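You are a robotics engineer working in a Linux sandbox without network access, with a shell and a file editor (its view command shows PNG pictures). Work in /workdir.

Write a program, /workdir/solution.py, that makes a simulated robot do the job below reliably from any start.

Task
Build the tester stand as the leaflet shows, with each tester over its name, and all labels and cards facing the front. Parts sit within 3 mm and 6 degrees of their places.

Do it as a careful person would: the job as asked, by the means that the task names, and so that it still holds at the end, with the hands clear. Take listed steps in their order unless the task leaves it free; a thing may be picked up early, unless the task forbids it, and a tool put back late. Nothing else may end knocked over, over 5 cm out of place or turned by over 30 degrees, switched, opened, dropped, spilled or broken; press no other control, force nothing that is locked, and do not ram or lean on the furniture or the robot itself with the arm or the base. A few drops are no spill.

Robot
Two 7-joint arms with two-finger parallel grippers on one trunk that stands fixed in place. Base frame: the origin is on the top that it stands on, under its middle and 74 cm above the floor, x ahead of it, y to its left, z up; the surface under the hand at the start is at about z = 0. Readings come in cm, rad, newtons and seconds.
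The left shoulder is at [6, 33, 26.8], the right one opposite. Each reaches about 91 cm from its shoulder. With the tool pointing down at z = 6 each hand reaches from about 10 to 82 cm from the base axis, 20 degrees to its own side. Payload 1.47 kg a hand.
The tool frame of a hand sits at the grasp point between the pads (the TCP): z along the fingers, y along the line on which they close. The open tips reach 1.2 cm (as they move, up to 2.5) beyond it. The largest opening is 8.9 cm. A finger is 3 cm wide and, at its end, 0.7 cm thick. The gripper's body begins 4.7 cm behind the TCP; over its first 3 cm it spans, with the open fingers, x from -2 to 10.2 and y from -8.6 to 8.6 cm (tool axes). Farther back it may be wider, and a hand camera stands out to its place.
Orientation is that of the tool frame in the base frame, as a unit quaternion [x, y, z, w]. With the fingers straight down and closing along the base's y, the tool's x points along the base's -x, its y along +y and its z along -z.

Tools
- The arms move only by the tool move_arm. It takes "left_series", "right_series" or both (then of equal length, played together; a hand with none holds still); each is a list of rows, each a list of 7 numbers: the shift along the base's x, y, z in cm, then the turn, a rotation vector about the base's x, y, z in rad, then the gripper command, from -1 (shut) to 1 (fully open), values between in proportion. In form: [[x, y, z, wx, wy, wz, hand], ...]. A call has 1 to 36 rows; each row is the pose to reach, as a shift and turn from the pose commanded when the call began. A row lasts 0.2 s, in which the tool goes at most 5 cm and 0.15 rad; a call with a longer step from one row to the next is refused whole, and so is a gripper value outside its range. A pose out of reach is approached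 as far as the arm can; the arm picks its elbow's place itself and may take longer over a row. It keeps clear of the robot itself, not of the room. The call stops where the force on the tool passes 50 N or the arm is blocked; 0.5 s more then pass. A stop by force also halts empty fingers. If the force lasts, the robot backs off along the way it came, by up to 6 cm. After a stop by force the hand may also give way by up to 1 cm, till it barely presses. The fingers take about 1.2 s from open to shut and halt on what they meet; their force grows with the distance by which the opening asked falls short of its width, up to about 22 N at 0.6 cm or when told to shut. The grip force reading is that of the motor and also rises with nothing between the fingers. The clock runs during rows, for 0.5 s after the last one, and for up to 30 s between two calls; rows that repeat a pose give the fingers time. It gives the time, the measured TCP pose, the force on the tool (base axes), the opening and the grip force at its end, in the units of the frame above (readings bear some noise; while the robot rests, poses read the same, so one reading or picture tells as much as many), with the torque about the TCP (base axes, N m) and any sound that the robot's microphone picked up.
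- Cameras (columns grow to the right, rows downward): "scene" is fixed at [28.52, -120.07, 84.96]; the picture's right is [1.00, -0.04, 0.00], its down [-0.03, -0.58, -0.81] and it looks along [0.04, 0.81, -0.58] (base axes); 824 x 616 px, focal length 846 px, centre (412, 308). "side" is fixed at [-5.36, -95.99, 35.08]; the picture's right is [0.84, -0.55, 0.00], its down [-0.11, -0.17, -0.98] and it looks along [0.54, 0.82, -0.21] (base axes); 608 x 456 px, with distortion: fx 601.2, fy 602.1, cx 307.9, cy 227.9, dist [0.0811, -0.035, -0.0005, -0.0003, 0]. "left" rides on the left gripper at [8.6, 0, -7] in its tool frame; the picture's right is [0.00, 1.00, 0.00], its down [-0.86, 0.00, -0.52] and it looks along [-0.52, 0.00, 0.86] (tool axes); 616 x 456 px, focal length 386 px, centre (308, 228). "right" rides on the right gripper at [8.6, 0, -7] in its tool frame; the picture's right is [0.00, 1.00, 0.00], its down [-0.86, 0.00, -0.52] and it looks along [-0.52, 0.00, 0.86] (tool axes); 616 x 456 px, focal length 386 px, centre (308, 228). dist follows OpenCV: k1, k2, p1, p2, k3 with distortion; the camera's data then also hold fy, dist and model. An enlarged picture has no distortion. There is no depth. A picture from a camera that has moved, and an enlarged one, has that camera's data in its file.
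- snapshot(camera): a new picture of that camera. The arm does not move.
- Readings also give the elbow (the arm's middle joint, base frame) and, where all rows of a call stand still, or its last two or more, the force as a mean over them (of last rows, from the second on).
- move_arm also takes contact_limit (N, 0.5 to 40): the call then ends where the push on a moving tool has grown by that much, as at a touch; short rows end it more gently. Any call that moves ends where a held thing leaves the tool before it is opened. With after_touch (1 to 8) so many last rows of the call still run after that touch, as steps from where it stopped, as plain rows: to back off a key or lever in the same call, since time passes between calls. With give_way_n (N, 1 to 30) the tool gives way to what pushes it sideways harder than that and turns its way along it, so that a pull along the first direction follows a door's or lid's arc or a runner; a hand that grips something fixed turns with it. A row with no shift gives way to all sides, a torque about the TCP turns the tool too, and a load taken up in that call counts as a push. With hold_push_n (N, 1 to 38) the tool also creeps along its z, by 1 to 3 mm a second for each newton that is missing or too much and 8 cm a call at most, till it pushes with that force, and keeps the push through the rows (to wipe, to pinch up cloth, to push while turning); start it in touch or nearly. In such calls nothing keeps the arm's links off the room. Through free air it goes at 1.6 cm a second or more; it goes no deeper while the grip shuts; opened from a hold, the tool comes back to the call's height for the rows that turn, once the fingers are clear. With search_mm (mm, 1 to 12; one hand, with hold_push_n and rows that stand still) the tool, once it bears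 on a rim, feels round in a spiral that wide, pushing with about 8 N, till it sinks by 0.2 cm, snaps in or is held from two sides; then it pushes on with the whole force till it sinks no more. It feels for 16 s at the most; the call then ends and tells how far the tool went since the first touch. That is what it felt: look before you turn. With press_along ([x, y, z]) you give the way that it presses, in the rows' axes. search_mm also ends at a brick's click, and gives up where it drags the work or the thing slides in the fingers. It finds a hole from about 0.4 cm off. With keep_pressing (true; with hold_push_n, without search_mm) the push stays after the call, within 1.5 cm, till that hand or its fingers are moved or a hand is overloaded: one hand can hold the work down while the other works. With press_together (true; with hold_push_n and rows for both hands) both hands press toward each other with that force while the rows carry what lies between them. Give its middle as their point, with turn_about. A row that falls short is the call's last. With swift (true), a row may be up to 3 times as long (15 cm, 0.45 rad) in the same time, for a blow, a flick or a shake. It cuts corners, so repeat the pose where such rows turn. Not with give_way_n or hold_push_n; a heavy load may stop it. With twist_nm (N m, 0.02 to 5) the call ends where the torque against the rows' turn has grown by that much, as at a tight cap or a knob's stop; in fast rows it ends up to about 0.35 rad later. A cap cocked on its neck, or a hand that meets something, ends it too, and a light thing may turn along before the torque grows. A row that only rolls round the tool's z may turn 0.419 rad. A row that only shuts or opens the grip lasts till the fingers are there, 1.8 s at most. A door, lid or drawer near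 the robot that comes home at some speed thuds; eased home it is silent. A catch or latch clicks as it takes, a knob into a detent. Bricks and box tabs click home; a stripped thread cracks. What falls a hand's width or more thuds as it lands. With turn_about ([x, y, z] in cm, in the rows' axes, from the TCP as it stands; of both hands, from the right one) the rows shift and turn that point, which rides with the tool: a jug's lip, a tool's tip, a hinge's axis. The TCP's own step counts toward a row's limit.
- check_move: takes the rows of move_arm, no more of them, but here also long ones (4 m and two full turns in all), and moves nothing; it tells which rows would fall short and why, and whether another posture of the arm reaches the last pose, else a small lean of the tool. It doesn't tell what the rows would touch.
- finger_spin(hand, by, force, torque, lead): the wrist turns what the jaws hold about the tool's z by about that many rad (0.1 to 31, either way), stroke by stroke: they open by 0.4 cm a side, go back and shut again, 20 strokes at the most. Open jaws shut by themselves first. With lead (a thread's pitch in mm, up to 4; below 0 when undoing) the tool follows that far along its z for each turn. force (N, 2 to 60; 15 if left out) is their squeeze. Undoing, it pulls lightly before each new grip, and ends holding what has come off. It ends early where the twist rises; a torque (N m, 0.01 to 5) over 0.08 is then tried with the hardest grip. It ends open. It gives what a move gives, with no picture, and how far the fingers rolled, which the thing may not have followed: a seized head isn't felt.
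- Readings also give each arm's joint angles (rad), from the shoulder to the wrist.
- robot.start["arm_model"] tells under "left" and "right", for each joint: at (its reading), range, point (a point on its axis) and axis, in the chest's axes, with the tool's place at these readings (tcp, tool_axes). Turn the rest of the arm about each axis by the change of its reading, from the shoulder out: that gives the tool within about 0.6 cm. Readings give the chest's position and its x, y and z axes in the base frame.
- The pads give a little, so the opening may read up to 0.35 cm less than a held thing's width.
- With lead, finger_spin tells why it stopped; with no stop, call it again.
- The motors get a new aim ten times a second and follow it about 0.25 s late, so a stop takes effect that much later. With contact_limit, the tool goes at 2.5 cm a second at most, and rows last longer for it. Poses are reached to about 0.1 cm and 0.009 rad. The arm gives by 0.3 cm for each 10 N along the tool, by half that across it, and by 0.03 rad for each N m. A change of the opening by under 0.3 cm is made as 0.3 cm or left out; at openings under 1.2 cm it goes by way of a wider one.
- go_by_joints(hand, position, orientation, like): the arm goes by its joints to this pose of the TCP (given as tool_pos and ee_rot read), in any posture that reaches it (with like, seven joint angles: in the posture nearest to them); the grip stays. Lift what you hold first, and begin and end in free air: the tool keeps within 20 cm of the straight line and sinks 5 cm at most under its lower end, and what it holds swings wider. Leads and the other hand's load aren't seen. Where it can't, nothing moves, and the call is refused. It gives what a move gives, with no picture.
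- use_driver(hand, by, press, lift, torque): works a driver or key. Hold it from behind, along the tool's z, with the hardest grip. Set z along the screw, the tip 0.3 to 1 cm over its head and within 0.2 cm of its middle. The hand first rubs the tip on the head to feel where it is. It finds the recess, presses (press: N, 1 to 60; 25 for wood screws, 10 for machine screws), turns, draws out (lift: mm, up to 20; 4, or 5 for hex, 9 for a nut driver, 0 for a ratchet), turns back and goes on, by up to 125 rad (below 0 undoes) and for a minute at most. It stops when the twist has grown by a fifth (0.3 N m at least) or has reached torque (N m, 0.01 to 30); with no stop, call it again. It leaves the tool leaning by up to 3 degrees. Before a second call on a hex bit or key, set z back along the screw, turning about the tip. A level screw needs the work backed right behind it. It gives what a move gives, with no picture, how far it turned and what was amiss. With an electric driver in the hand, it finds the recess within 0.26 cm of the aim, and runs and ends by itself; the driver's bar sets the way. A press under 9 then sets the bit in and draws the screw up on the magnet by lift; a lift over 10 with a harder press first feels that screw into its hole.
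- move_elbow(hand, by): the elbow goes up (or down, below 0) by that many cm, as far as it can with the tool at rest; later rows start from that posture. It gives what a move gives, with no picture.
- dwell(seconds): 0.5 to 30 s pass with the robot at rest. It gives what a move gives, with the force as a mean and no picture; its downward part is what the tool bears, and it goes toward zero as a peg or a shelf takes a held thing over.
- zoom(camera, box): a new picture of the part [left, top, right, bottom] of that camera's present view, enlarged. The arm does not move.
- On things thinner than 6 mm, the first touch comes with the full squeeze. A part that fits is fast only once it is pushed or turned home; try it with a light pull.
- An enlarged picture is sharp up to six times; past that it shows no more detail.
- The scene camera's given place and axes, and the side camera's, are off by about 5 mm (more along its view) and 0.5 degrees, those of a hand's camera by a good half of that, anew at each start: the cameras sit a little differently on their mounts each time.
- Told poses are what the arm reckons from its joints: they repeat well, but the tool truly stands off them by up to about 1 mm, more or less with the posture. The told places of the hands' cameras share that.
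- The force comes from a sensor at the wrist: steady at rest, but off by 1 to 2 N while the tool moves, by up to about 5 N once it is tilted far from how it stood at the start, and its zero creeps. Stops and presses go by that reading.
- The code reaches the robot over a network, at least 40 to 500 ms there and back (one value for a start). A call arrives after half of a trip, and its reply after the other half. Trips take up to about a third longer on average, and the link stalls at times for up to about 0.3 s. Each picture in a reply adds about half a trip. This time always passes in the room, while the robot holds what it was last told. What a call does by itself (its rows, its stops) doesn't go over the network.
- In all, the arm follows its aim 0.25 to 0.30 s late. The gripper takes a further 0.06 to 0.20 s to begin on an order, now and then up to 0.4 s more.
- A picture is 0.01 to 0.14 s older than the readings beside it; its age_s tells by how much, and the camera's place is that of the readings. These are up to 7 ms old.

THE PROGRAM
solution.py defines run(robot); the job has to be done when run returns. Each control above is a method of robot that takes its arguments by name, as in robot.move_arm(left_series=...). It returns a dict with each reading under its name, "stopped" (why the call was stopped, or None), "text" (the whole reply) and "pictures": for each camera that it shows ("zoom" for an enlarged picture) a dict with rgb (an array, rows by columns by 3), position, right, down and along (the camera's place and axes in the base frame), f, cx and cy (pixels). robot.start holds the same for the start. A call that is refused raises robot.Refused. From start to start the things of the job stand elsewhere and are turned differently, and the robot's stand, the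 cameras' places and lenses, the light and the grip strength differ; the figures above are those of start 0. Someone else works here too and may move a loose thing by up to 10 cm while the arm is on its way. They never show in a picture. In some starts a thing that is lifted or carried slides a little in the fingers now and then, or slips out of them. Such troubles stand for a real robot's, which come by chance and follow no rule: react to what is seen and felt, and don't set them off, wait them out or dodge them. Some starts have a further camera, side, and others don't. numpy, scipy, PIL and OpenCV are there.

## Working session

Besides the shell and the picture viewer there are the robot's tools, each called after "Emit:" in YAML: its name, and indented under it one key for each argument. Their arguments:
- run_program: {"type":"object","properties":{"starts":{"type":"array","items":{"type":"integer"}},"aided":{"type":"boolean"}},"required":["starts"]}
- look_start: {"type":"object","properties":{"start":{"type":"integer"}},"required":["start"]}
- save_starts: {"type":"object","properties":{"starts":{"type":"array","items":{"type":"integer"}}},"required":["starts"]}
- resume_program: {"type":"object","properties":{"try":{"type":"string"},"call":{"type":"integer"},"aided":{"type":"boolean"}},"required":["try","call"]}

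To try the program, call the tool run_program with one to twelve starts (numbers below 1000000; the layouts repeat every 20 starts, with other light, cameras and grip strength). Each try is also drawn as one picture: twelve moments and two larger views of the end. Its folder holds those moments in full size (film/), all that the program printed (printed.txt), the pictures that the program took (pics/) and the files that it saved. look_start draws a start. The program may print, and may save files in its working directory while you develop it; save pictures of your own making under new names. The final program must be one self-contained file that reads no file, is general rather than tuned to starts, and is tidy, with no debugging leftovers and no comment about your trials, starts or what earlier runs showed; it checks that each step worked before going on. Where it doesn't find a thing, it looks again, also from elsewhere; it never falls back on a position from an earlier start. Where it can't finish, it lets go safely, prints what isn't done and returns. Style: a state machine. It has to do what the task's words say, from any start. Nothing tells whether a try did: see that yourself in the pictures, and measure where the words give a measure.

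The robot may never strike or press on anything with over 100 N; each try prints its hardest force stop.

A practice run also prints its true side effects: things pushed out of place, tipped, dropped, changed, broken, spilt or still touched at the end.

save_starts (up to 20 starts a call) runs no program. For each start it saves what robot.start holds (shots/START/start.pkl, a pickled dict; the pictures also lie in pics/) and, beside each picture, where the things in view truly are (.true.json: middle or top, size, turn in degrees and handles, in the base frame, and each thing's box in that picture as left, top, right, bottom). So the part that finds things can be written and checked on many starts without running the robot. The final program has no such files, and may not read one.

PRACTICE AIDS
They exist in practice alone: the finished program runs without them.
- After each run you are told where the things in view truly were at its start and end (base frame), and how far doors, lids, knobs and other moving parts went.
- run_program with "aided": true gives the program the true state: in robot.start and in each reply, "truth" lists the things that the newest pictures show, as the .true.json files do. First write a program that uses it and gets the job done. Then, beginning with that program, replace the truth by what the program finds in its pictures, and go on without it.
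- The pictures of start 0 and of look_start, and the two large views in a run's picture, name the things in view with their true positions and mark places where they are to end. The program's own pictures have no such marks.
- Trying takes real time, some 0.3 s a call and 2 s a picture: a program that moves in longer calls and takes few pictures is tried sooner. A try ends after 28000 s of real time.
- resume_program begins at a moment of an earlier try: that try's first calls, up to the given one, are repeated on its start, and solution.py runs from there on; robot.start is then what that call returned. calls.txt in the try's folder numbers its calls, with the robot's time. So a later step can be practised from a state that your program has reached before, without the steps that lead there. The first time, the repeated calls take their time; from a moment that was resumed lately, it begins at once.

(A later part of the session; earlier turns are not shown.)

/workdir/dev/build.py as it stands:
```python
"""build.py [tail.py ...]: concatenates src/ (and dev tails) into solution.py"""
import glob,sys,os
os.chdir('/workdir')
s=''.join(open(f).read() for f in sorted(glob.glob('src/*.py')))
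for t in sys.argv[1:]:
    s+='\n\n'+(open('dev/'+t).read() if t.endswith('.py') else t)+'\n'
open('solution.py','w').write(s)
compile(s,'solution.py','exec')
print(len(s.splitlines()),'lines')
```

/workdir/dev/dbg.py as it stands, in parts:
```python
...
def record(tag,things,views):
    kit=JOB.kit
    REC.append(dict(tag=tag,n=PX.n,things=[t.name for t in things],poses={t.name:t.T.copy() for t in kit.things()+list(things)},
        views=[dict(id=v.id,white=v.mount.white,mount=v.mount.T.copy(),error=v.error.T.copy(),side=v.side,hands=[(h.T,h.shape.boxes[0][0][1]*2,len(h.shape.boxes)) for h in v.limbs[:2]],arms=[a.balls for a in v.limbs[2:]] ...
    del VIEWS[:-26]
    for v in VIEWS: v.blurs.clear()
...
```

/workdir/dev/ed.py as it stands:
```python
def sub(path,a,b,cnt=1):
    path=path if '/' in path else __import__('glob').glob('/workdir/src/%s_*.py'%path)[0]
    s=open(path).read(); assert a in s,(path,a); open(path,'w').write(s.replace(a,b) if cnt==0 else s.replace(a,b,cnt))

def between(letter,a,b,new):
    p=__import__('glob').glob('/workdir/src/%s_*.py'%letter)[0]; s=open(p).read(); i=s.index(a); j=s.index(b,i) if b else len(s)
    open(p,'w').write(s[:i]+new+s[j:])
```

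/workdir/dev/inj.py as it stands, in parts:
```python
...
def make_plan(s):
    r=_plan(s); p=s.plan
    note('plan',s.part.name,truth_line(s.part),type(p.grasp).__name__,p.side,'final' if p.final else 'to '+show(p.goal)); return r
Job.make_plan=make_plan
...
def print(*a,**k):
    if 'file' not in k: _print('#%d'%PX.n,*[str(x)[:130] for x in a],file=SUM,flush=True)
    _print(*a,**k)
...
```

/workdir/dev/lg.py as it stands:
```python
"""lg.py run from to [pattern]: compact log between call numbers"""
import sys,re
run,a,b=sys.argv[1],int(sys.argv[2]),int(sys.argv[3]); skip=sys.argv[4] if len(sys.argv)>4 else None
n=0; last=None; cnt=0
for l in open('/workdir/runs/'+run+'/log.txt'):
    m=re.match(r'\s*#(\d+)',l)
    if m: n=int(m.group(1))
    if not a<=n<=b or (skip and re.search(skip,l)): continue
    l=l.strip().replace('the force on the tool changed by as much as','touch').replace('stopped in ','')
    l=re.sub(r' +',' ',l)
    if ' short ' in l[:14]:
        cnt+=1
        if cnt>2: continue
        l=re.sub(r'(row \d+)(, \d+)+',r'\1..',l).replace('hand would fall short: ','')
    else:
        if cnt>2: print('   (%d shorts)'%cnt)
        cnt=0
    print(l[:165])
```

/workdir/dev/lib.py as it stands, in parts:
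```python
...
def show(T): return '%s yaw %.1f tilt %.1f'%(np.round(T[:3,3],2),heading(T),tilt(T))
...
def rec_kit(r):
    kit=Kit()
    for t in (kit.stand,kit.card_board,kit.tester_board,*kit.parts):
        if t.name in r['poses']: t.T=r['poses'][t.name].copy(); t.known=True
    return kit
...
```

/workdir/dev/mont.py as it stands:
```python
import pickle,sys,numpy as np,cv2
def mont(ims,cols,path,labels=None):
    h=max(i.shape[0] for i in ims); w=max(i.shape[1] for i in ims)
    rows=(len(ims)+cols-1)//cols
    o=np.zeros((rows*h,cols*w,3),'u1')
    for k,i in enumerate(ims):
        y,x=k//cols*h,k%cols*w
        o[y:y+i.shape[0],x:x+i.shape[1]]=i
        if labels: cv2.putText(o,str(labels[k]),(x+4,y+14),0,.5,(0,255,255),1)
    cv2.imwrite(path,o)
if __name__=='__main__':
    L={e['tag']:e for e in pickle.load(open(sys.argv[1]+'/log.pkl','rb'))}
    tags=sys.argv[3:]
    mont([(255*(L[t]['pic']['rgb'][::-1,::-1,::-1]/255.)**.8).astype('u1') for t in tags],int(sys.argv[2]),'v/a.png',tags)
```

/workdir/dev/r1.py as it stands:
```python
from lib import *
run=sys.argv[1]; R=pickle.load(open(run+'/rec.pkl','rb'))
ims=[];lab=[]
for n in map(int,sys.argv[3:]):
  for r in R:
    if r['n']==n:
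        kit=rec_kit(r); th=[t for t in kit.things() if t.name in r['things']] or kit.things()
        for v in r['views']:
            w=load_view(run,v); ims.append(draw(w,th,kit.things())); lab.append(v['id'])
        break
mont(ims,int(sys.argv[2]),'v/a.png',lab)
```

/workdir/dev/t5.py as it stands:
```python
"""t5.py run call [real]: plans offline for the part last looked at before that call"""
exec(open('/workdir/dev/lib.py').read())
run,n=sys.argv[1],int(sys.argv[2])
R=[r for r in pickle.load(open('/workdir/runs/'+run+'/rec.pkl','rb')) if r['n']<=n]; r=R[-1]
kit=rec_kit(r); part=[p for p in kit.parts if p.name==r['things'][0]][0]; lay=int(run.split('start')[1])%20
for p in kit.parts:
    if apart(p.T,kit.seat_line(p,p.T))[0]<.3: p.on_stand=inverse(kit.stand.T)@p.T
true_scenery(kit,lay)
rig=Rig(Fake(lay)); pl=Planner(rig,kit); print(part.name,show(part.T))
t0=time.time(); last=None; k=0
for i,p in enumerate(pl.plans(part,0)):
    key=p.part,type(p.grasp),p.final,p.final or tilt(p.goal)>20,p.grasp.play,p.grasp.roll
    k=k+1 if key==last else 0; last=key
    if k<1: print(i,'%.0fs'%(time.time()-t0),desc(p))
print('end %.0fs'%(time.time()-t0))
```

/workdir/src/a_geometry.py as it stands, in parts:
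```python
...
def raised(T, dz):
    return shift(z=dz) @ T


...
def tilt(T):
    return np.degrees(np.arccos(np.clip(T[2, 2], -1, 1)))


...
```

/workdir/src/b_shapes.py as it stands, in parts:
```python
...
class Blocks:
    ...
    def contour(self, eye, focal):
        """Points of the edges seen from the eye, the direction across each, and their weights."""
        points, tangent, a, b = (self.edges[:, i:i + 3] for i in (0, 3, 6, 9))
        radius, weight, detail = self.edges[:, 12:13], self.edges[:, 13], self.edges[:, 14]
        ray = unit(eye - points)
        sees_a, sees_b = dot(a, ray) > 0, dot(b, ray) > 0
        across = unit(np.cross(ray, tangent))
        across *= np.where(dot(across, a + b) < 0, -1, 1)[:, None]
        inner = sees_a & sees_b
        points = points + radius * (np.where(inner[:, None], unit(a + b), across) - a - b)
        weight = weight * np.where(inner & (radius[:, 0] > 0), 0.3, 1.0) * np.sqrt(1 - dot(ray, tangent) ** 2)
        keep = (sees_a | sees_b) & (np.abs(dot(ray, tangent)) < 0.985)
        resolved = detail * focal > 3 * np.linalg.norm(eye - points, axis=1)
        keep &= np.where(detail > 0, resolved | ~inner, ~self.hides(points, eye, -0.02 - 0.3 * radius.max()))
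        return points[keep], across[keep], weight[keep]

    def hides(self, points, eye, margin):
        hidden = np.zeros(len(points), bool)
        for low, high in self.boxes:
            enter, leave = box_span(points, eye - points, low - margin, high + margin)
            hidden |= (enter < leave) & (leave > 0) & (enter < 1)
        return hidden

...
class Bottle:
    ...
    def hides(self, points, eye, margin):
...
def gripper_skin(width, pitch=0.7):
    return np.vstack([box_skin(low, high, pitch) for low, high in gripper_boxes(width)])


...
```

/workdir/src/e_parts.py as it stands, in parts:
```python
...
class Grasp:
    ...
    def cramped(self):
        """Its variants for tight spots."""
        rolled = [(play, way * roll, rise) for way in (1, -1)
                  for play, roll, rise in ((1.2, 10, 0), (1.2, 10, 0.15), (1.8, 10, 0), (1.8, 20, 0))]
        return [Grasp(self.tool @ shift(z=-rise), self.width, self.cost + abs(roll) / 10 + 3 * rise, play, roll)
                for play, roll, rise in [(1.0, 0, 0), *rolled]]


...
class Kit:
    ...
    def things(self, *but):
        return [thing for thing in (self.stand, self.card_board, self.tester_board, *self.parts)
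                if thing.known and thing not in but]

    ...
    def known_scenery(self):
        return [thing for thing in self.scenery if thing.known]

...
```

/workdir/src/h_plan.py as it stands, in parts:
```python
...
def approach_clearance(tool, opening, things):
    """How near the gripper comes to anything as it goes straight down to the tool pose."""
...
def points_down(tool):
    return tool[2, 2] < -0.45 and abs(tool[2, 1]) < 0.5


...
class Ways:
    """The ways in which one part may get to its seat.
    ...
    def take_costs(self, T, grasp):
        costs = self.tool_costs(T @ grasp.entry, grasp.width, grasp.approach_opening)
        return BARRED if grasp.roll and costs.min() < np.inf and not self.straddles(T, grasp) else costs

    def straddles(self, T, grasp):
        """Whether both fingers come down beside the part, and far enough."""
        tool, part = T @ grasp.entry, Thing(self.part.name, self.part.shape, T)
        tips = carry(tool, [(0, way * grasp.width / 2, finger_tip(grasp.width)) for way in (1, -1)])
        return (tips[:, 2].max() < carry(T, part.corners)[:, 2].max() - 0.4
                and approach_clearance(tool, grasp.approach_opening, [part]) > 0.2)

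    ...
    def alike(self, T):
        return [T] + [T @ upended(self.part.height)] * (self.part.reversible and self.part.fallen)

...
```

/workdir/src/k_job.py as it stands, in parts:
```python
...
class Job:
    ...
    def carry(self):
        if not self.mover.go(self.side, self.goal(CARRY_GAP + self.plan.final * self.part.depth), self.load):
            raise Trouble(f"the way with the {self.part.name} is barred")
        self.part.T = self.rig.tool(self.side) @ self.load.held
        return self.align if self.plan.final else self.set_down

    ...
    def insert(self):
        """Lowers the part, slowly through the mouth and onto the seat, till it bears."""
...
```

```bash
cd /workdir; cat > dev/t6.py <<'E'
exec(open('/workdir/dev/t5.py').read().split('t0=time')[0])
w=Ways(pl,part,2); print(show(kit.stand.T),[show(t.T) for t in kit.scenery])
holds=[v for g in w.holds for v in [g]+g.cramped]; out=[]
for S in w.alike(part.T):
  for g in holds:
    tool=S@g.entry
    if not points_down(tool): continue
    rooms={t.name:min(approach_clearance(raised(tool,0),g.approach_opening,[t]),3) for t in w.things}
    pts=carry(tool,gripper_skin(g.approach_opening)); fl=pts[:,2].min(); fl2=carry(tool,gripper_skin(g.width))[:,2].min()
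    out.append((min(min(rooms.values()),fl2),'at %.1f tilt %.0f play %.1f roll %.0f floor %.2f %.2f'%(g.tool[2,3],180-tilt(tool),g.play,g.roll,fl,fl2),{k:round(float(v),2) for k,v in rooms.items() if v<fl-.01},w.straddles(S,g),w.take_costs(S,g)))
for o in sorted(out,key=lambda o:-o[0])[:12]: print(*o[1:])
E
python3 dev/t6.py 031_start10 9999 | cut -c1-200; python3 dev/r1.py runs/031_start11 3 758
```

```text
right post [35.14  3.46  0.72] yaw -151.3 tilt 90.3
[27.07 -8.09 -0.  ] yaw -93.2 tilt 0.0 ['[42.3 -6.   0. ] yaw -90.0 tilt 0.0', '[ 48.47 -45.47   0.  ] yaw -86.0 tilt 0.0']
at 6.3 tilt 46 play 1.2 roll -10 floor 0.34 0.41 {} False [inf inf]
at 6.3 tilt 46 play 1.2 roll 10 floor 0.34 0.41 {} False [inf inf]
at 7.1 tilt 32 play 1.2 roll -10 floor 0.32 0.40 {} False [inf inf]
at 7.1 tilt 32 play 1.2 roll 10 floor 0.32 0.40 {} False [inf inf]
at 6.2 tilt 27 play 1.2 roll -10 floor 0.31 0.40 {} False [inf inf]
at 6.2 tilt 27 play 1.2 roll 10 floor 0.31 0.40 {} False [inf inf]
at 7.7 tilt 27 play 1.2 roll -10 floor 0.31 0.39 {} False [inf inf]
at 7.7 tilt 27 play 1.2 roll 10 floor 0.31 0.39 {} False [inf inf]
at 9.1 tilt 32 play 1.2 roll -10 floor 0.31 0.39 {} False [inf inf]
at 9.1 tilt 32 play 1.2 roll 10 floor 0.31 0.39 {} False [inf inf]
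at 7.5 tilt 11 play 1.2 roll -10 floor 0.28 0.38 {} True [inf inf]
at 7.5 tilt 11 play 1.2 roll 10 floor 0.28 0.38 {} True [inf inf]
```

View /workdir/v/a.png

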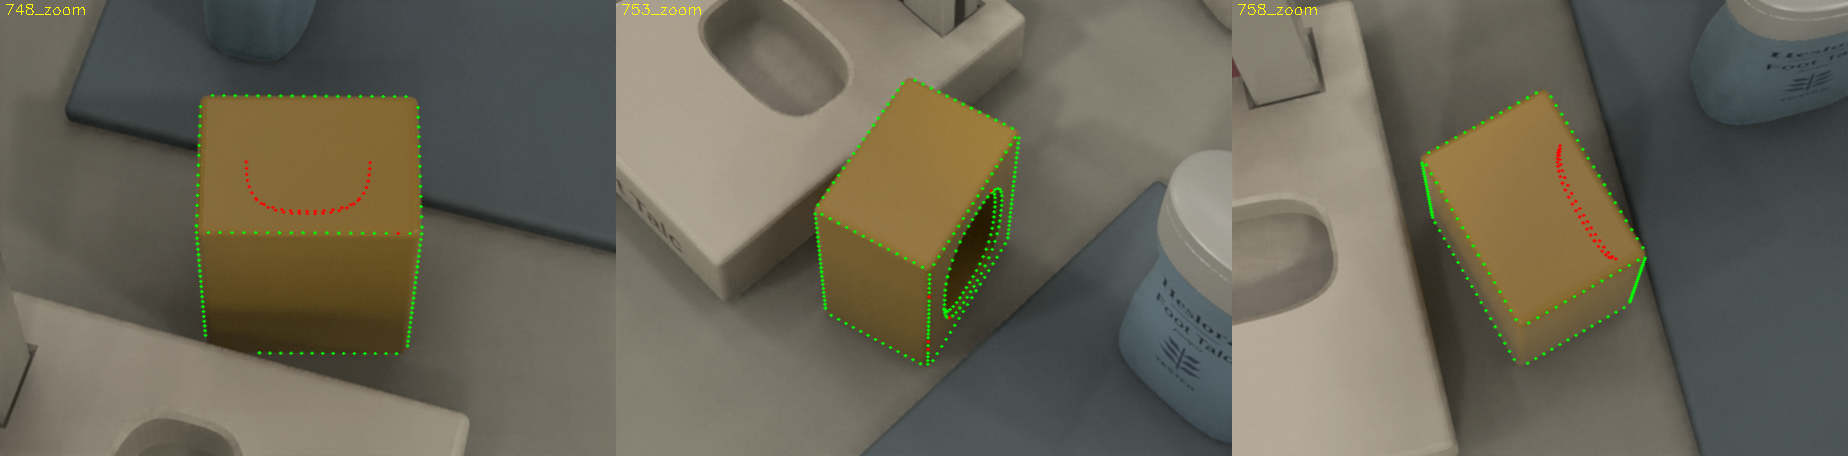

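```bash
cd /workdir; python3 - <<'E'
import sys; sys.path.insert(0,'dev')
from ed import *
sub('b','''        keep &= np.where(detail > 0, resolved | ~inner, ~self.hides(points, eye, -0.02 - 0.3 * radius.max()))
''','''        hidden = self.hides(points, eye, -0.02 - 0.3 * radius.max())
        keep &= np.where(detail > 0, (resolved | ~inner) & (ray[:, 2] > 0.1), ~hidden)
''')
sub('e','(1.2, 10, 0.15)','(1.2, 10, 0.22)')
sub('h','.max() - 0.4\n','.max() - 0.35\n')
E
export OMP_NUM_THREADS=1 OPENBLAS_NUM_THREADS=1; python3 dev/t5.py 031_start10 9999 > v/o2.txt 2>&1 &
sed -n '/^#1[6-9][0-9] /,/^#20[0-9] /p' runs/031_start11/log.txt | grep -v "move_arm\|short" | cut -c1-170 | head -30; sed -n '/^#52[0-9] /,/^#55[0-9] /p' runs/031_start11/log.txt | grep -v "move_arm\|short" | cut -c1-170 | head; grep -B4 -A3 "fell short" runs/031_start11/log.txt | cut -c1-170;  wait; for f in v/o2.txt; do head -4 $f | cut -c1-170; tail -2 $f| cut -c1-170; done
```

```text
#161 t=287 rt=244 CARRY right post
#164 t=299 rt=252 SET_DOWN right post
    #165 check_load right post right -> True [ 33.88 -14.63   3.12] y-135.0 t0.9 err [ 0.04 -0.09  0.02] dyaw 180.0 ttilt 1 sup [0.99]
#170 t=311 rt=259 CHOOSE right post
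#170 t=311 rt=259 LOCATE right post
    #173 track right post right -> True [ 33.96 -14.71  -0.  ] y-135.6 t0.0 err [ 0.06 -0.01 -0.  ] dyaw 179.4 sup [0.88]
#173 t=316 rt=261 MAKE_PLAN right post
  plan left cost 0.0 w 1.6 yaw 134>13 lean -0 final
  *** plan right post [33.9, -14.7, 5.0] yaw 45.0 tilt 0 Grasp left final
#177 t=320 rt=265 APPROACH right post
    #181 track right post left -> True [ 33.88 -14.57   0.05] y-135.3 t0.1 err [-0.02  0.12  0.05] dyaw 179.7 sup [0.9]
    #182 STRAYED stand err [-0.02 -0.1   0.  ] dyaw -0.7 [0.4]
#193 t=346 rt=278 CHOOSE right post
#193 t=346 rt=278 LOCATE right post
    #196 track right post right -> True [ 33.94 -14.72   0.04] y-135.3 t0.0 err [ 0.04 -0.02  0.04] dyaw 179.7 sup [0.86]
#196 t=349 rt=280 MAKE_PLAN right post
  plan left cost 0.0 w 1.6 yaw 135>13 lean -0 final
  *** plan right post [33.9, -14.7, 5.0] yaw 45.0 tilt 0 Grasp left final
#200 t=353 rt=283 APPROACH right post
#521 t=831 rt=615 MAKE_PLAN plinth
  plan left cost 1.8 w 5.8 yaw 34>13 lean 7 final
  *** plan plinth [23.8, -23.0, 2.2] yaw -56.0 tilt 0 Grasp left final
#528 t=841 rt=619 APPROACH plinth
    #532 track plinth left -> True [ 23.77 -22.77   0.65] y124.4 t0.1 err [-0.03  0.22  0.05] dyaw -179.6 sup [0.98]
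    #533 STRAYED night lotion err [ 0.08 -0.14 -0.03] dyaw -3.4 [0.34]
    #533 STRAYED hand lotion err [-0.05 -0.    0.07] dyaw 179.0 [0.42]
#546 t=880 rt=634 CHOOSE plinth
#546 t=880 rt=634 LOCATE plinth
    #549 track plinth right -> True [ 23.85 -23.04   0.65] y124.3 t0.0 err [ 0.05 -0.04  0.05] dyaw -179.7 sup [1.0]
      #349 move_arm right [31.46, -1.22, 8.9] F [0.2, 0.1, 0.8] w 1.4 stopped in row 10 (right hand): the force on the tool changed by as much as 
      #351 move_arm right [31.42, -1.24, 15.05] F [0.2, 0.3, 0.3] w 2.41  
#351 t=609 rt=454 CHOOSE left post
#351 t=609 rt=454 LOCATE left post
  TROUBLE the right hand was stopped on its way: fell short
#354 t=617 rt=457 RECOVER left post
#354 t=617 rt=457 CHOOSE left post
#354 t=617 rt=457 LOCATE left post
right post [35.14  3.46  0.72] yaw -151.3 tilt 90.3
0 80s right post Grasp R10.4 at7.5 play1.2 roll-10 yaw -80>-90 tilt 1 @[19.05 15.05  0.8 ] yaw 0.0 tilt 90.0 | right post Grasp L4.1 at7.9 play1.8 roll0 yaw 90>180 tilt 4
1 80s right post Grasp L10.4 at7.5 play1.2 roll10 yaw 100>90 tilt 1 @[19.05 15.05  0.8 ] yaw 0.0 tilt 90.0 | right post Grasp L4.1 at7.9 play1.8 roll0 yaw 90>180 tilt 45 
2 80s right post Grasp R10.4 at7.5 play1.2 roll-10 yaw -80>-90 tilt 1 @[19.05 15.05  0.8 ] yaw 0.0 tilt 90.0 | right post Grasp L4.1 at7.9 play1.8 roll0 yaw 90>180 tilt 4
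30 91s right post Touch L0.3 at5.0 play0.0 roll0 yaw -170>-142 tilt 1 @[33.15  6.47  0.72] yaw -123.3 tilt 90.3 | right post Grasp R4.4 at11.4 play1.8 roll0 yaw 128>-93 t
end 99s
```

```bash
cd /workdir; python3 - <<'E'
import sys; sys.path.insert(0,'dev')
from ed import *
sub('dev/inj.py',"type(p.grasp).__name__,p.side,","type(p.grasp).__name__,p.grasp.play,p.grasp.roll,p.side,")
sub('dev/dbg.py',"poses={t.name:t.T.copy() for t in kit.things()+list(things)}","poses={t.name:t.T.copy() for t in kit.things()+kit.known_scenery()+list(things)}")
sub('dev/lib.py',"for t in (kit.stand,kit.card_board,kit.tester_board,*kit.parts):\n        if t.name in r","for t in (kit.stand,kit.card_board,kit.tester_board,*kit.parts,*kit.scenery):\n        if t.name in r")
E
python3 dev/build.py dbg.py "DROPS={'right post':1,'left post':1,'plinth':1,'night lotion':1,'foot talc':1,'hand lotion':1}; PHASES=(.1,.85,.05); CAP=2300" inj.py
```

```text
2658 lines
```

Emit:
run_program:
  starts: [14,18,10,12]
  aided: true

```text
start 14: the program ran to its end; ended at 2110 s after 1120 calls; force stops 0; side effects: none; picture: runs/033_start14/film.png
truly, at the start (base frame, cm): tester stand middle [24.0, 0.1, 1.2], turned -100.0 degrees; plinth middle [18.6, -18.5, 2.2], turned -124.0 degrees; night lotion tester middle [31.5, -28.2, 5.9], turned -79.0 degrees; hand lotion tester middle [25.6, -31.2, 5.4], turned -136.0 degrees; foot talc tester middle [29.8, -19.1, 4.8], turned -79.0 degrees; grooved post middle [26.1, 32.7, 5.8], turned -96.0 degrees; grooved post middle [24.9, 19.7, 5.8], turned -96.0 degrees; header card middle [32.1, 25.5, 9.3], turned -96.0 degrees; price ticket middle [20.2, 26.7, 2.7], turned -96.0 degrees; baby t-shirt middle [49.1, 3.0, 3.8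], its own corners (two of the hem, then the upper outer ends) [[44.3, -0.6, 0.6], [47.6, 0.8, 0.6], [57.3, -2.1, 1.1], [45.5, 12.2, 0.5]], the middle of its top edge [57.2, 7.5, 1.1], 24% lying open; linen basket middle [48.5, 4.0, 3.5], turned -90.0 degrees; card board middle [26.0, 26.1, 1.9], turned -96.0 degrees; tester stand leaflet middle [51.7, -35.8, 13.3], turned -80.0 degrees; tester board middle [25.9, -24.4, 0.3], turned -79.0 degrees
truly, at the end (base frame, cm): tester stand middle [24.0, 0.1, 1.2], turned -100.0 degrees; plinth middle [23.7, 0.1, 3.2], turned 80.0 degrees; night lotion tester middle [23.8, 0.2, 8.6], turned -101.0 degrees; hand lotion tester middle [25.0, 7.3, 5.7], turned -100.0 degrees; foot talc tester middle [22.6, -7.0, 5.1], turned -100.0 degrees; grooved post middle [29.6, 8.4, 5.4], turned -100.0 degrees; grooved post middle [26.5, -9.6, 5.4], turned -100.0 degrees; header card middle [28.1, -0.6, 10.9], turned -100.0 degrees; price ticket middle [20.2, 26.7, 2.7], turned -96.0 degrees; card board middle [26.0, 26.1, 1.9], turned -96.0 degrees; baby t-shirt middle [49.1, 3.0, 3.8], its own corners (two of the hem, then the upper outer ends) [[44.3, -0.6, 0.6], [47.6, 0.8, 0.6], [57.3, -2.1, 1.1], [45.5, 12.2, 0.5]], the middle of its top edge [57.2, 7.5, 1.1], 24% lying open; linen basket middle [48.5, 4.0, 3.5], turned -90.0 degrees; tester board middle [25.9, -24.4, 0.3], turned -79.0 degrees
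Trouble: the right post did not come up.
Trouble: the left post did not come up.
Trouble: the plinth did not come up.
Trouble: the left hand was stopped on its way: injected: the held thing left the tool.
Trouble: the right hand was stopped on its way: stopped in row 10 (right hand): the held thing left the tool; the commanded pose is now the measured one.
Trouble: the foot talc did not come up.
Trouble: the left hand was stopped on its way: injected: the held thing left the tool.

start 18: the program ran to its end; ended at 2270 s after 1122 calls; force stops 0; side effects: none; picture: runs/033_start18/film.png
truly, at the start (base frame, cm): tester stand middle [29.3, -2.7, 1.2], turned -85.0 degrees; plinth middle [30.2, -23.8, 2.2], turned 1.0 degrees; night lotion tester middle [36.9, -32.2, 5.9], turned -86.0 degrees; hand lotion tester middle [27.3, -33.0, 5.4], turned -86.0 degrees; foot talc tester middle [36.2, -23.0, 4.8], turned -86.0 degrees; grooved post middle [30.8, 30.7, 5.8], turned -92.0 degrees; grooved post middle [30.5, 17.7, 5.8], turned -92.0 degrees; header card middle [37.4, 24.1, 9.3], turned -92.0 degrees; price ticket middle [25.4, 24.4, 2.7], turned -92.0 degrees; tester stand leaflet middle [58.9, -40.0, 13.3], turned -82.0 degrees; tester board middle [31.7, -27.8, 0.3], turned -86.0 degrees; card board middle [31.2, 24.2, 1.9], turned -92.0 degrees; baby t-shirt middle [54.1, -2.0, 3.8], its own corners (two of the hem, then the upper outer ends) [[49.3, -5.6, 0.6], [52.6, -4.2, 0.6], [62.3, -7.1, 1.1], [50.5, 7.2, 0.5]], the middle of its top edge [62.2, 2.5, 1.1], 24% lying open; linen basket middle [53.5, -1.0, 3.5], turned -90.0 degrees
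truly, at the end (base frame, cm): tester stand middle [29.3, -2.7, 1.2], turned -85.0 degrees; plinth middle [29.1, -2.8, 3.2], turned -85.0 degrees; night lotion tester middle [29.2, -2.8, 8.6], turned -85.0 degrees; hand lotion tester middle [21.5, -34.1, 1.5], turned -71.0 degrees; foot talc tester middle [29.7, -9.9, 5.1], turned -87.0 degrees; grooved post middle [32.7, 6.7, 5.4], turned -85.0 degrees; grooved post middle [34.2, -11.5, 5.4], turned 94.0 degrees; header card middle [33.5, -2.4, 10.9], turned -85.0 degrees; price ticket middle [25.4, 24.4, 2.7], turned -91.0 degrees; pump head middle [31.0, -77.0, 18.9], turned -90.0 degrees; screw collar middle [31.0, -75.0, 13.5], turned -90.0 degrees; lotion pump middle [31.0, -75.0, 12.0], turned -90.0 degrees; tester stand leaflet middle [58.9, -40.0, 13.3], turned -82.0 degrees; bulk lotion bottle middle [31.0, -75.0, 6.9], turned -90.0 degrees; tester board middle [31.7, -27.8, 0.3], turned -86.0 degrees
Trouble: the left hand was stopped on its way: injected: the held thing left the tool.
Trouble: the left hand was stopped on its way: injected: the held thing left the tool.
Trouble: the plinth did not come up.
Trouble: the right hand was stopped on its way: injected: the held thing left the tool.
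Trouble: the right hand was stopped on its way: stopped in row 18 (right hand): the held thing left the tool; the commanded pose is now the measured one.
Trouble: the fingers met something at the night lotion.
Trouble: the left hand was stopped on its way: injected: the held thing left the tool.
Trouble: no hand can take the hand lotion.
Trouble: no hand can take the hand lotion.

start 10: the program ran to its end; ended at 1957 s after 941 calls; force stops 0; side effects: none; picture: runs/033_start10/film.png
truly, at the start (base frame, cm): tester stand middle [27.1, -8.1, 1.2], turned -93.0 degrees; plinth middle [23.2, -30.4, 2.2], turned -179.0 degrees; night lotion tester middle [35.6, -38.9, 5.9], turned -166.0 degrees; hand lotion tester middle [26.7, -38.3, 5.4], turned -90.0 degrees; foot talc tester middle [34.3, -28.3, 4.8], turned -7.0 degrees; grooved post middle [30.4, 26.2, 5.8], turned -89.0 degrees; grooved post middle [30.7, 13.2, 5.8], turned -89.0 degrees; header card middle [37.2, 19.8, 9.3], turned -89.0 degrees; price ticket middle [25.2, 19.5, 2.7], turned -89.0 degrees; baby t-shirt middle [54.1, -7.0, 3.8], its own corners (two of the hem, then the upper outer ends) [[49.3, -10.6, 0.6], [52.6, -9.2, 0.6], [62.3, -12.1, 1.1], [50.5, 2.2, 0.5]], the middle of its top edge [62.2, -2.5, 1.1], 24% lying open; linen basket middle [53.5, -6.0, 3.5], turned -90.0 degrees; tester board middle [31.5, -33.5, 0.3], turned -90.0 degrees; card board middle [31.0, 19.7, 1.9], turned -89.0 degrees; tester stand leaflet middle [58.1, -44.8, 13.3], turned -86.0 degrees
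truly, at the end (base frame, cm): tester stand middle [27.1, -8.1, 1.2], turned -93.0 degrees; plinth middle [26.9, -8.2, 3.2], turned -93.0 degrees; night lotion tester middle [43.0, -38.0, 2.2], turned -40.0 degrees; hand lotion tester middle [32.5, 5.5, 4.8], turned 0.0 degrees; foot talc tester middle [34.3, -28.3, 4.8], turned -7.0 degrees; grooved post middle [31.8, 0.8, 5.4], turned -93.0 degrees; grooved post middle [30.8, -17.5, 5.4], turned 87.0 degrees; header card middle [31.3, -8.4, 10.9], turned -93.0 degrees; price ticket middle [25.2, 19.5, 2.7], turned -89.0 degrees; pump head middle [31.0, -82.0, 18.9], turned -90.0 degrees; tester stand leaflet middle [58.2, -44.8, 13.3], turned -86.0 degrees; screw collar middle [31.0, -80.0, 13.5], turned -90.0 degrees; lotion pump middle [31.0, -80.0, 12.0], turned -90.0 degrees; tester board middle [31.5, -33.5, 0.3], turned -90.0 degrees
Trouble: the left hand was stopped on its way: injected: the held thing left the tool.
Trouble: the right post is not between the fingers.
Trouble: the right post is not between the fingers.
Trouble: the right post is not between the fingers.
Trouble: the right post is not between the fingers.
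Trouble: the grip on the right post missed.
Trouble: the right post is not between the fingers.
Trouble: the plinth did not come up.
Trouble: the right hand was stopped on its way: injected: the held thing left the tool.
Trouble: no hand can take the night lotion.
Trouble: no hand can take the night lotion.

start 12: the program ran to its end; ended at 2417 s after 1343 calls; force stops 0; side effects: none; picture: runs/033_start12/film.png
truly, at the start (base frame, cm): tester stand middle [31.7, -2.9, 1.2], turned -89.0 degrees; plinth middle [29.1, -22.8, 2.2], turned 5.0 degrees; night lotion tester middle [33.9, -30.0, 5.9], turned -22.0 degrees; hand lotion tester middle [25.6, -31.0, 5.4], turned -97.0 degrees; foot talc tester middle [36.2, -22.9, 4.8], turned -97.0 degrees; grooved post middle [31.0, 28.0, 5.8], turned -90.0 degrees; grooved post middle [31.0, 15.0, 5.8], turned -90.0 degrees; header card middle [37.7, 21.5, 9.3], turned -90.0 degrees; price ticket middle [25.7, 21.5, 2.7], turned -90.0 degrees; card board middle [31.5, 21.5, 1.9], turned -90.0 degrees; baby t-shirt middle [54.1, -2.0, 3.8], its own corners (two of the hem, then the upper outer ends) [[49.3, -5.6, 0.6], [52.6, -4.2, 0.6], [62.3, -7.1, 1.1], [50.5, 7.2, 0.5]], the middle of its top edge [62.2, 2.5, 1.1], 24% lying open; linen basket middle [53.5, -1.0, 3.5], turned -90.0 degrees; tester board middle [30.9, -26.8, 0.3], turned -97.0 degrees; tester stand leaflet middle [56.0, -41.1, 13.3], turned -80.0 degrees
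truly, at the end (base frame, cm): tester stand middle [31.8, -2.5, 1.2], turned -89.0 degrees; plinth middle [31.6, -2.5, 3.2], turned -89.0 degrees; night lotion tester middle [31.7, -2.6, 8.6], turned -91.0 degrees; hand lotion tester middle [22.8, -11.9, 1.1], turned 179.0 degrees; foot talc tester middle [31.8, -9.7, 5.1], turned -90.0 degrees; grooved post middle [35.9, 6.7, 5.4], turned -89.0 degrees; grooved post middle [36.2, -11.6, 5.4], turned -89.0 degrees; header card middle [36.0, -2.5, 10.9], turned -89.0 degrees; price ticket middle [25.7, 21.5, 2.7], turned -90.0 degrees; pump head middle [31.0, -77.0, 18.9], turned -90.0 degrees; screw collar middle [31.0, -75.0, 13.5], turned -90.0 degrees; lotion pump middle [31.0, -75.0, 12.0], turned -90.0 degrees; tester stand leaflet middle [56.0, -41.1, 13.3], turned -80.0 degrees; bulk lotion bottle middle [31.0, -75.0, 6.9], turned -90.0 degrees
Trouble: the left hand was stopped on its way: injected: the held thing left the tool.
Trouble: the left hand was stopped on its way: injected: the held thing left the tool.
Trouble: the left hand was stopped on its way: stopped in row 12 (left hand): the held thing left the tool; the commanded pose is now the measured one.
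Trouble: the left hand was stopped on its way: injected: the held thing left the tool.
Trouble: the right hand was stopped on its way: stopped in row 6 (right hand): the held thing left the tool; the commanded pose is now the measured one.
Trouble: the fingers met something at the night lotion.
Trouble: the fingers met something at the night lotion.
Trouble: the fingers met something at the night lotion.
Trouble: the fingers met something at the night lotion.
Trouble: the left hand was stopped on its way: injected: the held thing left the tool.
Trouble: the grip on the foot talc missed.
Trouble: the left hand was stopped on its way: injected: the held thing left the tool.
Trouble: no hand can take the hand lotion.
Trouble: no hand can take the hand lotion.
```

```bash
cd /workdir; for s in 18 10 12; do echo == $s; cut -c1-175 runs/033_start$s/sum.txt | sed 's/the commanded.*//; s/Trouble: the [a-z]* hand was stopped on its way//' | grep -v "injected\|did not come"; done
```

```text
== 18
#96 plan right post [30.5, 17.7, 5.8] yaw -92.0 tilt 0 Grasp 1.8 0.0 left final
#109 DROP right post carry
#171 plan right post [34.7, -15.9, 2.6] yaw 95.0 tilt 105 Grasp 1.8 0.0 right final
#233 plan left post [30.8, 30.7, 5.8] yaw -92.0 tilt 0 Grasp 1.8 0.0 left final
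#245 DROP left post carry
#280 plan left post [30.8, 30.7, 5.8] yaw -92.0 tilt 0 Grasp 1.8 0.0 left final
#350 plan header card [37.4, 24.1, 9.3] yaw -92.0 tilt 0 Grasp 1.8 0.0 left final
#430 plan plinth [30.2, -23.8, 2.2] yaw 1.0 tilt 0 Grasp 1.8 0.0 left to [ 19.84 -16.46   0.  ] y-135.0 t0.0
#457 plan plinth [30.2, -23.8, 2.2] yaw 1.0 tilt 0 Grasp 1.8 0.0 left to [ 19.84 -16.46   0.  ] y-135.0 t0.0
#488 plan plinth [19.8, -16.5, 1.6] yaw -135.0 tilt 0 Grasp 1.8 0.0 left final
#498 DROP plinth lift
#535 plan plinth [20.0, -16.8, 1.6] yaw -128.0 tilt 0 Grasp 1.8 0.0 left final
#605 plan night lotion [36.9, -32.2, 5.9] yaw -86.0 tilt 0 Grasp 1.8 0.0 right final
#621 DROP night lotion carry
#666 plan night lotion [36.3, -29.4, 5.9] yaw -86.0 tilt 0 Grasp 1.8 0.0 right to [ 37.84 -34.46   0.6 ] y-180.0 t0.0
#696 plan night lotion [37.7, -34.4, 5.9] yaw -180.0 tilt 0 Grasp 1.8 0.0 right final
#709 : stopped in row 18 (right hand): the held thing left the tool; 
#762 plan night lotion [30.3, -28.4, 1.9] yaw -122.0 tilt 89 Grasp 1.8 0.0 left to [33.34 24.04  0.8 ] y-45.0 t0.0
#769 Trouble: the fingers met something at the night lotion.
#795 plan night lotion [30.3, -28.4, 1.9] yaw -122.0 tilt 89 Grasp 1.8 0.0 left to [33.34 24.04  0.8 ] y-45.0 t0.0
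#827 plan night lotion [33.4, 23.9, 5.9] yaw -42.0 tilt 0 Grasp 1.8 0.0 right final
#899 plan foot talc [36.2, -23.4, 4.8] yaw -84.0 tilt 0 Grasp 1.8 0.0 left final
#914 DROP foot talc carry
#973 plan foot talc [18.2, -27.3, 1.3] yaw -74.0 tilt 90 Grasp 1.8 0.0 left final
#1084 Trouble: no hand can take the hand lotion.
#1122 Trouble: no hand can take the hand lotion.
#1122 GIVE UP hand lotion [21.5, -34.1, 1.5] yaw -71.0 tilt 96
== 10
#92 plan right post [30.7, 13.2, 5.8] yaw -89.0 tilt 0 Grasp 1.8 0.0 left final
#105 DROP right post carry
#166 plan right post [35.5, -17.3, 2.1] yaw -88.0 tilt 107 Grasp 1.8 0.0 left final
#174 Trouble: the right post is not between the fingers.
#209 plan right post [35.5, -17.3, 2.1] yaw -88.0 tilt 107 Grasp 1.8 0.0 left final
#217 Trouble: the right post is not between the fingers.
#253 plan right post [35.5, -17.3, 2.1] yaw -88.0 tilt 107 Grasp 1.8 0.0 left final
#261 Trouble: the right post is not between the fingers.
#296 plan right post [35.5, -17.3, 2.1] yaw -88.0 tilt 107 Grasp 1.8 0.0 left final
#304 Trouble: the right post is not between the fingers.
#340 plan right post [35.5, -17.3, 2.1] yaw -88.0 tilt 107 Grasp 1.8 0.0 left final
#350 Trouble: the grip on the right post missed.
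#373 plan right post [35.5, -17.3, 2.1] yaw -87.0 tilt 107 Grasp 1.8 0.0 left final
#381 Trouble: the right post is not between the fingers.
#418 plan right post [35.5, -17.3, 2.1] yaw -87.0 tilt 107 Grasp 1.8 0.0 left final
#539 plan left post [30.4, 26.2, 5.8] yaw -89.0 tilt 0 Grasp 1.8 0.0 left final
#604 plan header card [37.2, 19.8, 9.3] yaw -89.0 tilt 0 Grasp 1.8 0.0 left final
#675 plan plinth [23.2, -30.4, 2.2] yaw -179.0 tilt 0 Grasp 1.8 0.0 left final
#686 DROP plinth lift
#728 plan plinth [23.2, -30.3, 2.2] yaw 180.0 tilt 0 Grasp 1.8 0.0 left final
#795 plan night lotion [35.6, -38.9, 5.9] yaw -166.0 tilt 0 Grasp 1.8 0.0 right final
#808 DROP night lotion carry
#881 plan hand lotion [26.7, -38.3, 5.4] yaw -90.0 tilt 0 Grasp 1.8 0.0 right to [32.55  5.55  0.  ] y-180.0 t0.0
#922 Trouble: no hand can take the night lotion.
#941 Trouble: no hand can take the night lotion.
#941 GIVE UP night lotion [43.0, -38.0, 2.2] yaw -40.0 tilt 97
== 12
#95 plan right post [31.0, 15.0, 5.8] yaw -90.0 tilt 0 Grasp 1.8 0.0 left final
#107 DROP right post carry
#172 plan right post [30.7, -7.0, 3.2] yaw 135.0 tilt 90 Grasp 1.8 0.0 right to [23.93 -6.87  0.  ] y-45.0 t0.0
#204 plan right post [23.8, -6.7, 5.0] yaw 135.0 tilt 180 Grasp 1.8 0.0 left final
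#268 plan left post [31.0, 28.0, 5.8] yaw -90.0 tilt 0 Grasp 1.8 0.0 left final
#281 DROP left post carry
#314 plan left post [31.0, 28.0, 5.8] yaw -90.0 tilt 0 Grasp 1.8 0.0 left final
#327 : stopped in row 12 (left hand): the held thing left the tool; 
#365 plan left post [31.4, 22.3, 5.6] yaw -89.0 tilt 0 Grasp 1.8 0.0 right final
#432 plan header card [37.7, 21.5, 9.3] yaw -90.0 tilt 0 Grasp 1.8 0.0 left final
#532 plan plinth [29.1, -22.8, 2.2] yaw 5.0 tilt 0 Grasp 1.8 0.0 left to [ 19.43 -15.87   0.  ] y-90.0 t0.0
#561 plan plinth [19.5, -15.8, 1.6] yaw -90.0 tilt 0 Grasp 1.8 0.0 left final
#574 DROP plinth carry
#616 plan plinth [22.4, -13.3, 1.6] yaw -74.0 tilt 0 Grasp 1.8 0.0 left final
#684 plan night lotion [33.9, -30.0, 5.9] yaw -22.0 tilt 0 Grasp 1.8 0.0 right final
#695 DROP night lotion lift
#702 : stopped in row 6 (right hand): the held thing left the tool; 
#753 plan night lotion [22.1, -19.3, 1.7] yaw 62.0 tilt 97 Grasp 1.8 0.0 left final
#761 Trouble: the fingers met something at the night lotion.
#788 plan night lotion [22.1, -19.3, 1.7] yaw 62.0 tilt 97 Grasp 1.8 0.0 left final
#796 Trouble: the fingers met something at the night lotion.
#823 plan night lotion [22.1, -19.3, 1.7] yaw 62.0 tilt 97 Grasp 1.8 0.0 left final
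#831 Trouble: the fingers met something at the night lotion.
#857 plan night lotion [22.1, -19.3, 1.7] yaw 62.0 tilt 97 Grasp 1.8 0.0 left final
#865 Trouble: the fingers met something at the night lotion.
#892 plan night lotion [22.1, -19.3, 1.7] yaw 62.0 tilt 97 Grasp 1.8 0.0 left final
#966 plan foot talc [36.2, -22.9, 4.8] yaw -97.0 tilt 0 Grasp 1.8 0.0 left final
#979 DROP foot talc carry
#1045 plan foot talc [29.6, -16.5, 1.6] yaw 85.0 tilt 90 Grasp 1.8 -20 left to [ 37.43 -24.87   0.6 ] y-90.0 t0.0
#1055 Trouble: the grip on the foot talc missed.
#1098 plan foot talc [30.0, -18.6, 1.8] yaw 20.0 tilt 92 Grasp 1.8 0.0 left to [ 23.67 -11.37   1.29] y90.0 t90.0
#1140 plan foot talc [19.4, -11.5, 1.3] yaw 90.0 tilt 90 Grasp 1.8 0.0 left final
#1214 plan hand lotion [25.6, -31.0, 5.4] yaw -97.0 tilt 0 Grasp 1.8 0.0 left to [ 37.43 -24.87   0.6 ] y-90.0 t0.0
#1247 plan hand lotion [37.5, -24.8, 5.4] yaw -90.0 tilt 0 Grasp 1.8 0.0 left final
#1261 DROP hand lotion carry
#1321 Trouble: no hand can take the hand lotion.
#1343 Trouble: no hand can take the hand lotion.
#1343 GIVE UP hand lotion [22.8, -11.9, 1.1] yaw 179.0 tilt 91
```

```bash
cd /workdir; export OMP_NUM_THREADS=1 OPENBLAS_NUM_THREADS=1; python3 dev/t5.py 033_start18 1122 > v/o1.txt 2>&1 & python3 dev/t5.py 033_start12 1343 > v/o2.txt 2>&1; wait; for f in v/o1.txt v/o2.txt; do head -4 $f | cut -c1-250; tail -1 $f| cut -c1-170; done; python3 dev/lg.py 033_start18 1084 1122 | cut -c1-220 | head -16;  python3 dev/lg.py 033_start12 1321 1343 | cut -c1-220 | head -16
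```

```text
hand lotion [ 26.07 -32.61   1.95] yaw -71.0 tilt 96.4
0 84s hand lotion Grasp R8.7 at6.0 play1.8 roll20 yaw -161>135 tilt 51 @[ 28.84 -34.46   0.6 ] yaw -135.0 tilt 0.0 | hand lotion Grasp L0.9 at8.2 play1.8 roll0 yaw -45>5 tilt 35
end 114s
end 114s
hand lotion [ 22.81 -16.85   1.25] yaw 178.6 tilt 90.9
end 149s
end 149s
#1084 short right row 6.. (row 6: the arm would meet the robot's body; short by 9.2 cm and 0.0 rad; no clear posture reaches the last pose
TROUBLE no hand can take the hand lotion
#1084 t=2108 rt=1565 RECOVER hand lotion
#1084 t=2108 rt=1565 CHOOSE hand lotion
#1084 t=2108 rt=1565 LOCATE hand lotion
#1089 track hand lotion right -> True [ 26.1 -32.65 2.35] y-71.4 t99.5 err [ 0.06 -0.07 0.04] dyaw -0.4 ttilt 96 sup [0.96]
#1094 short right row 3.. (row 3: the arm would meet the robot's body; short by 5.4 cm and 0.82 rad; another posture of the arm reaches
#1103 inspect hand lotion -> None [ 26.2 -32.61 1.9 ] y-71.2 t96.2 err [ 0.13 -0.06 -0.12] dyaw -0.2 ttilt 96 sup [0.89, 1.0, 0.89]
#1108 track hand lotion right -> True [ 26.07 -32.61 1.95] y-71.0 t96.4 err [-0.01 -0.07 -0.09] dyaw -0.0 ttilt 96 sup [0.99]
#1108 ink hand lotion 0.003
#1108 t=2230 rt=1594 MAKE_PLAN hand lotion
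#1111 short right row 3.. (row 3: the arm would meet the robot's body; short by 0.5 cm and 0.035 rad; no clear posture reaches the last
#1112 short right row 5.. (row 5: the arm would meet the robot's body; short by 0.4 cm and 0.0 rad; no clear posture reaches the last p
   (12 shorts)
TROUBLE no hand can take the hand lotion
#1122 t=2235 rt=1739 RECOVER hand lotion
#1321 t=2351 rt=1956 RECOVER hand lotion
#1321 t=2351 rt=1957 CHOOSE hand lotion
#1321 t=2351 rt=1957 LOCATE hand lotion
#1324 track hand lotion right -> True [ 22.72 -16.84 1.28] y178.6 t91.4 err [ 0.04 -0.08 0.06] dyaw -0.4 ttilt 91 sup [1.0]
#1337 inspect hand lotion -> None [ 22.76 -16.81 1.26] y178.7 t91.0 err [ 0.08 -0.05 0.08] dyaw -0.3 ttilt 91 sup [1.0, 0.99, 1.0]
#1340 track hand lotion right -> True [ 22.81 -16.85 1.25] y178.6 t90.9 err [ 0.13 -0.09 0.07] dyaw -0.4 ttilt 91 sup [1.0]
#1340 ink hand lotion 0.003
#1340 t=2412 rt=1977 MAKE_PLAN hand lotion
TROUBLE no hand can take the hand lotion
#1343 t=2417 rt=2119 RECOVER hand lotion
*** GIVE UP hand lotion [22.8, -11.9, 1.1] yaw 179.0 tilt 91
END cpu 853 rss 486 MB
```

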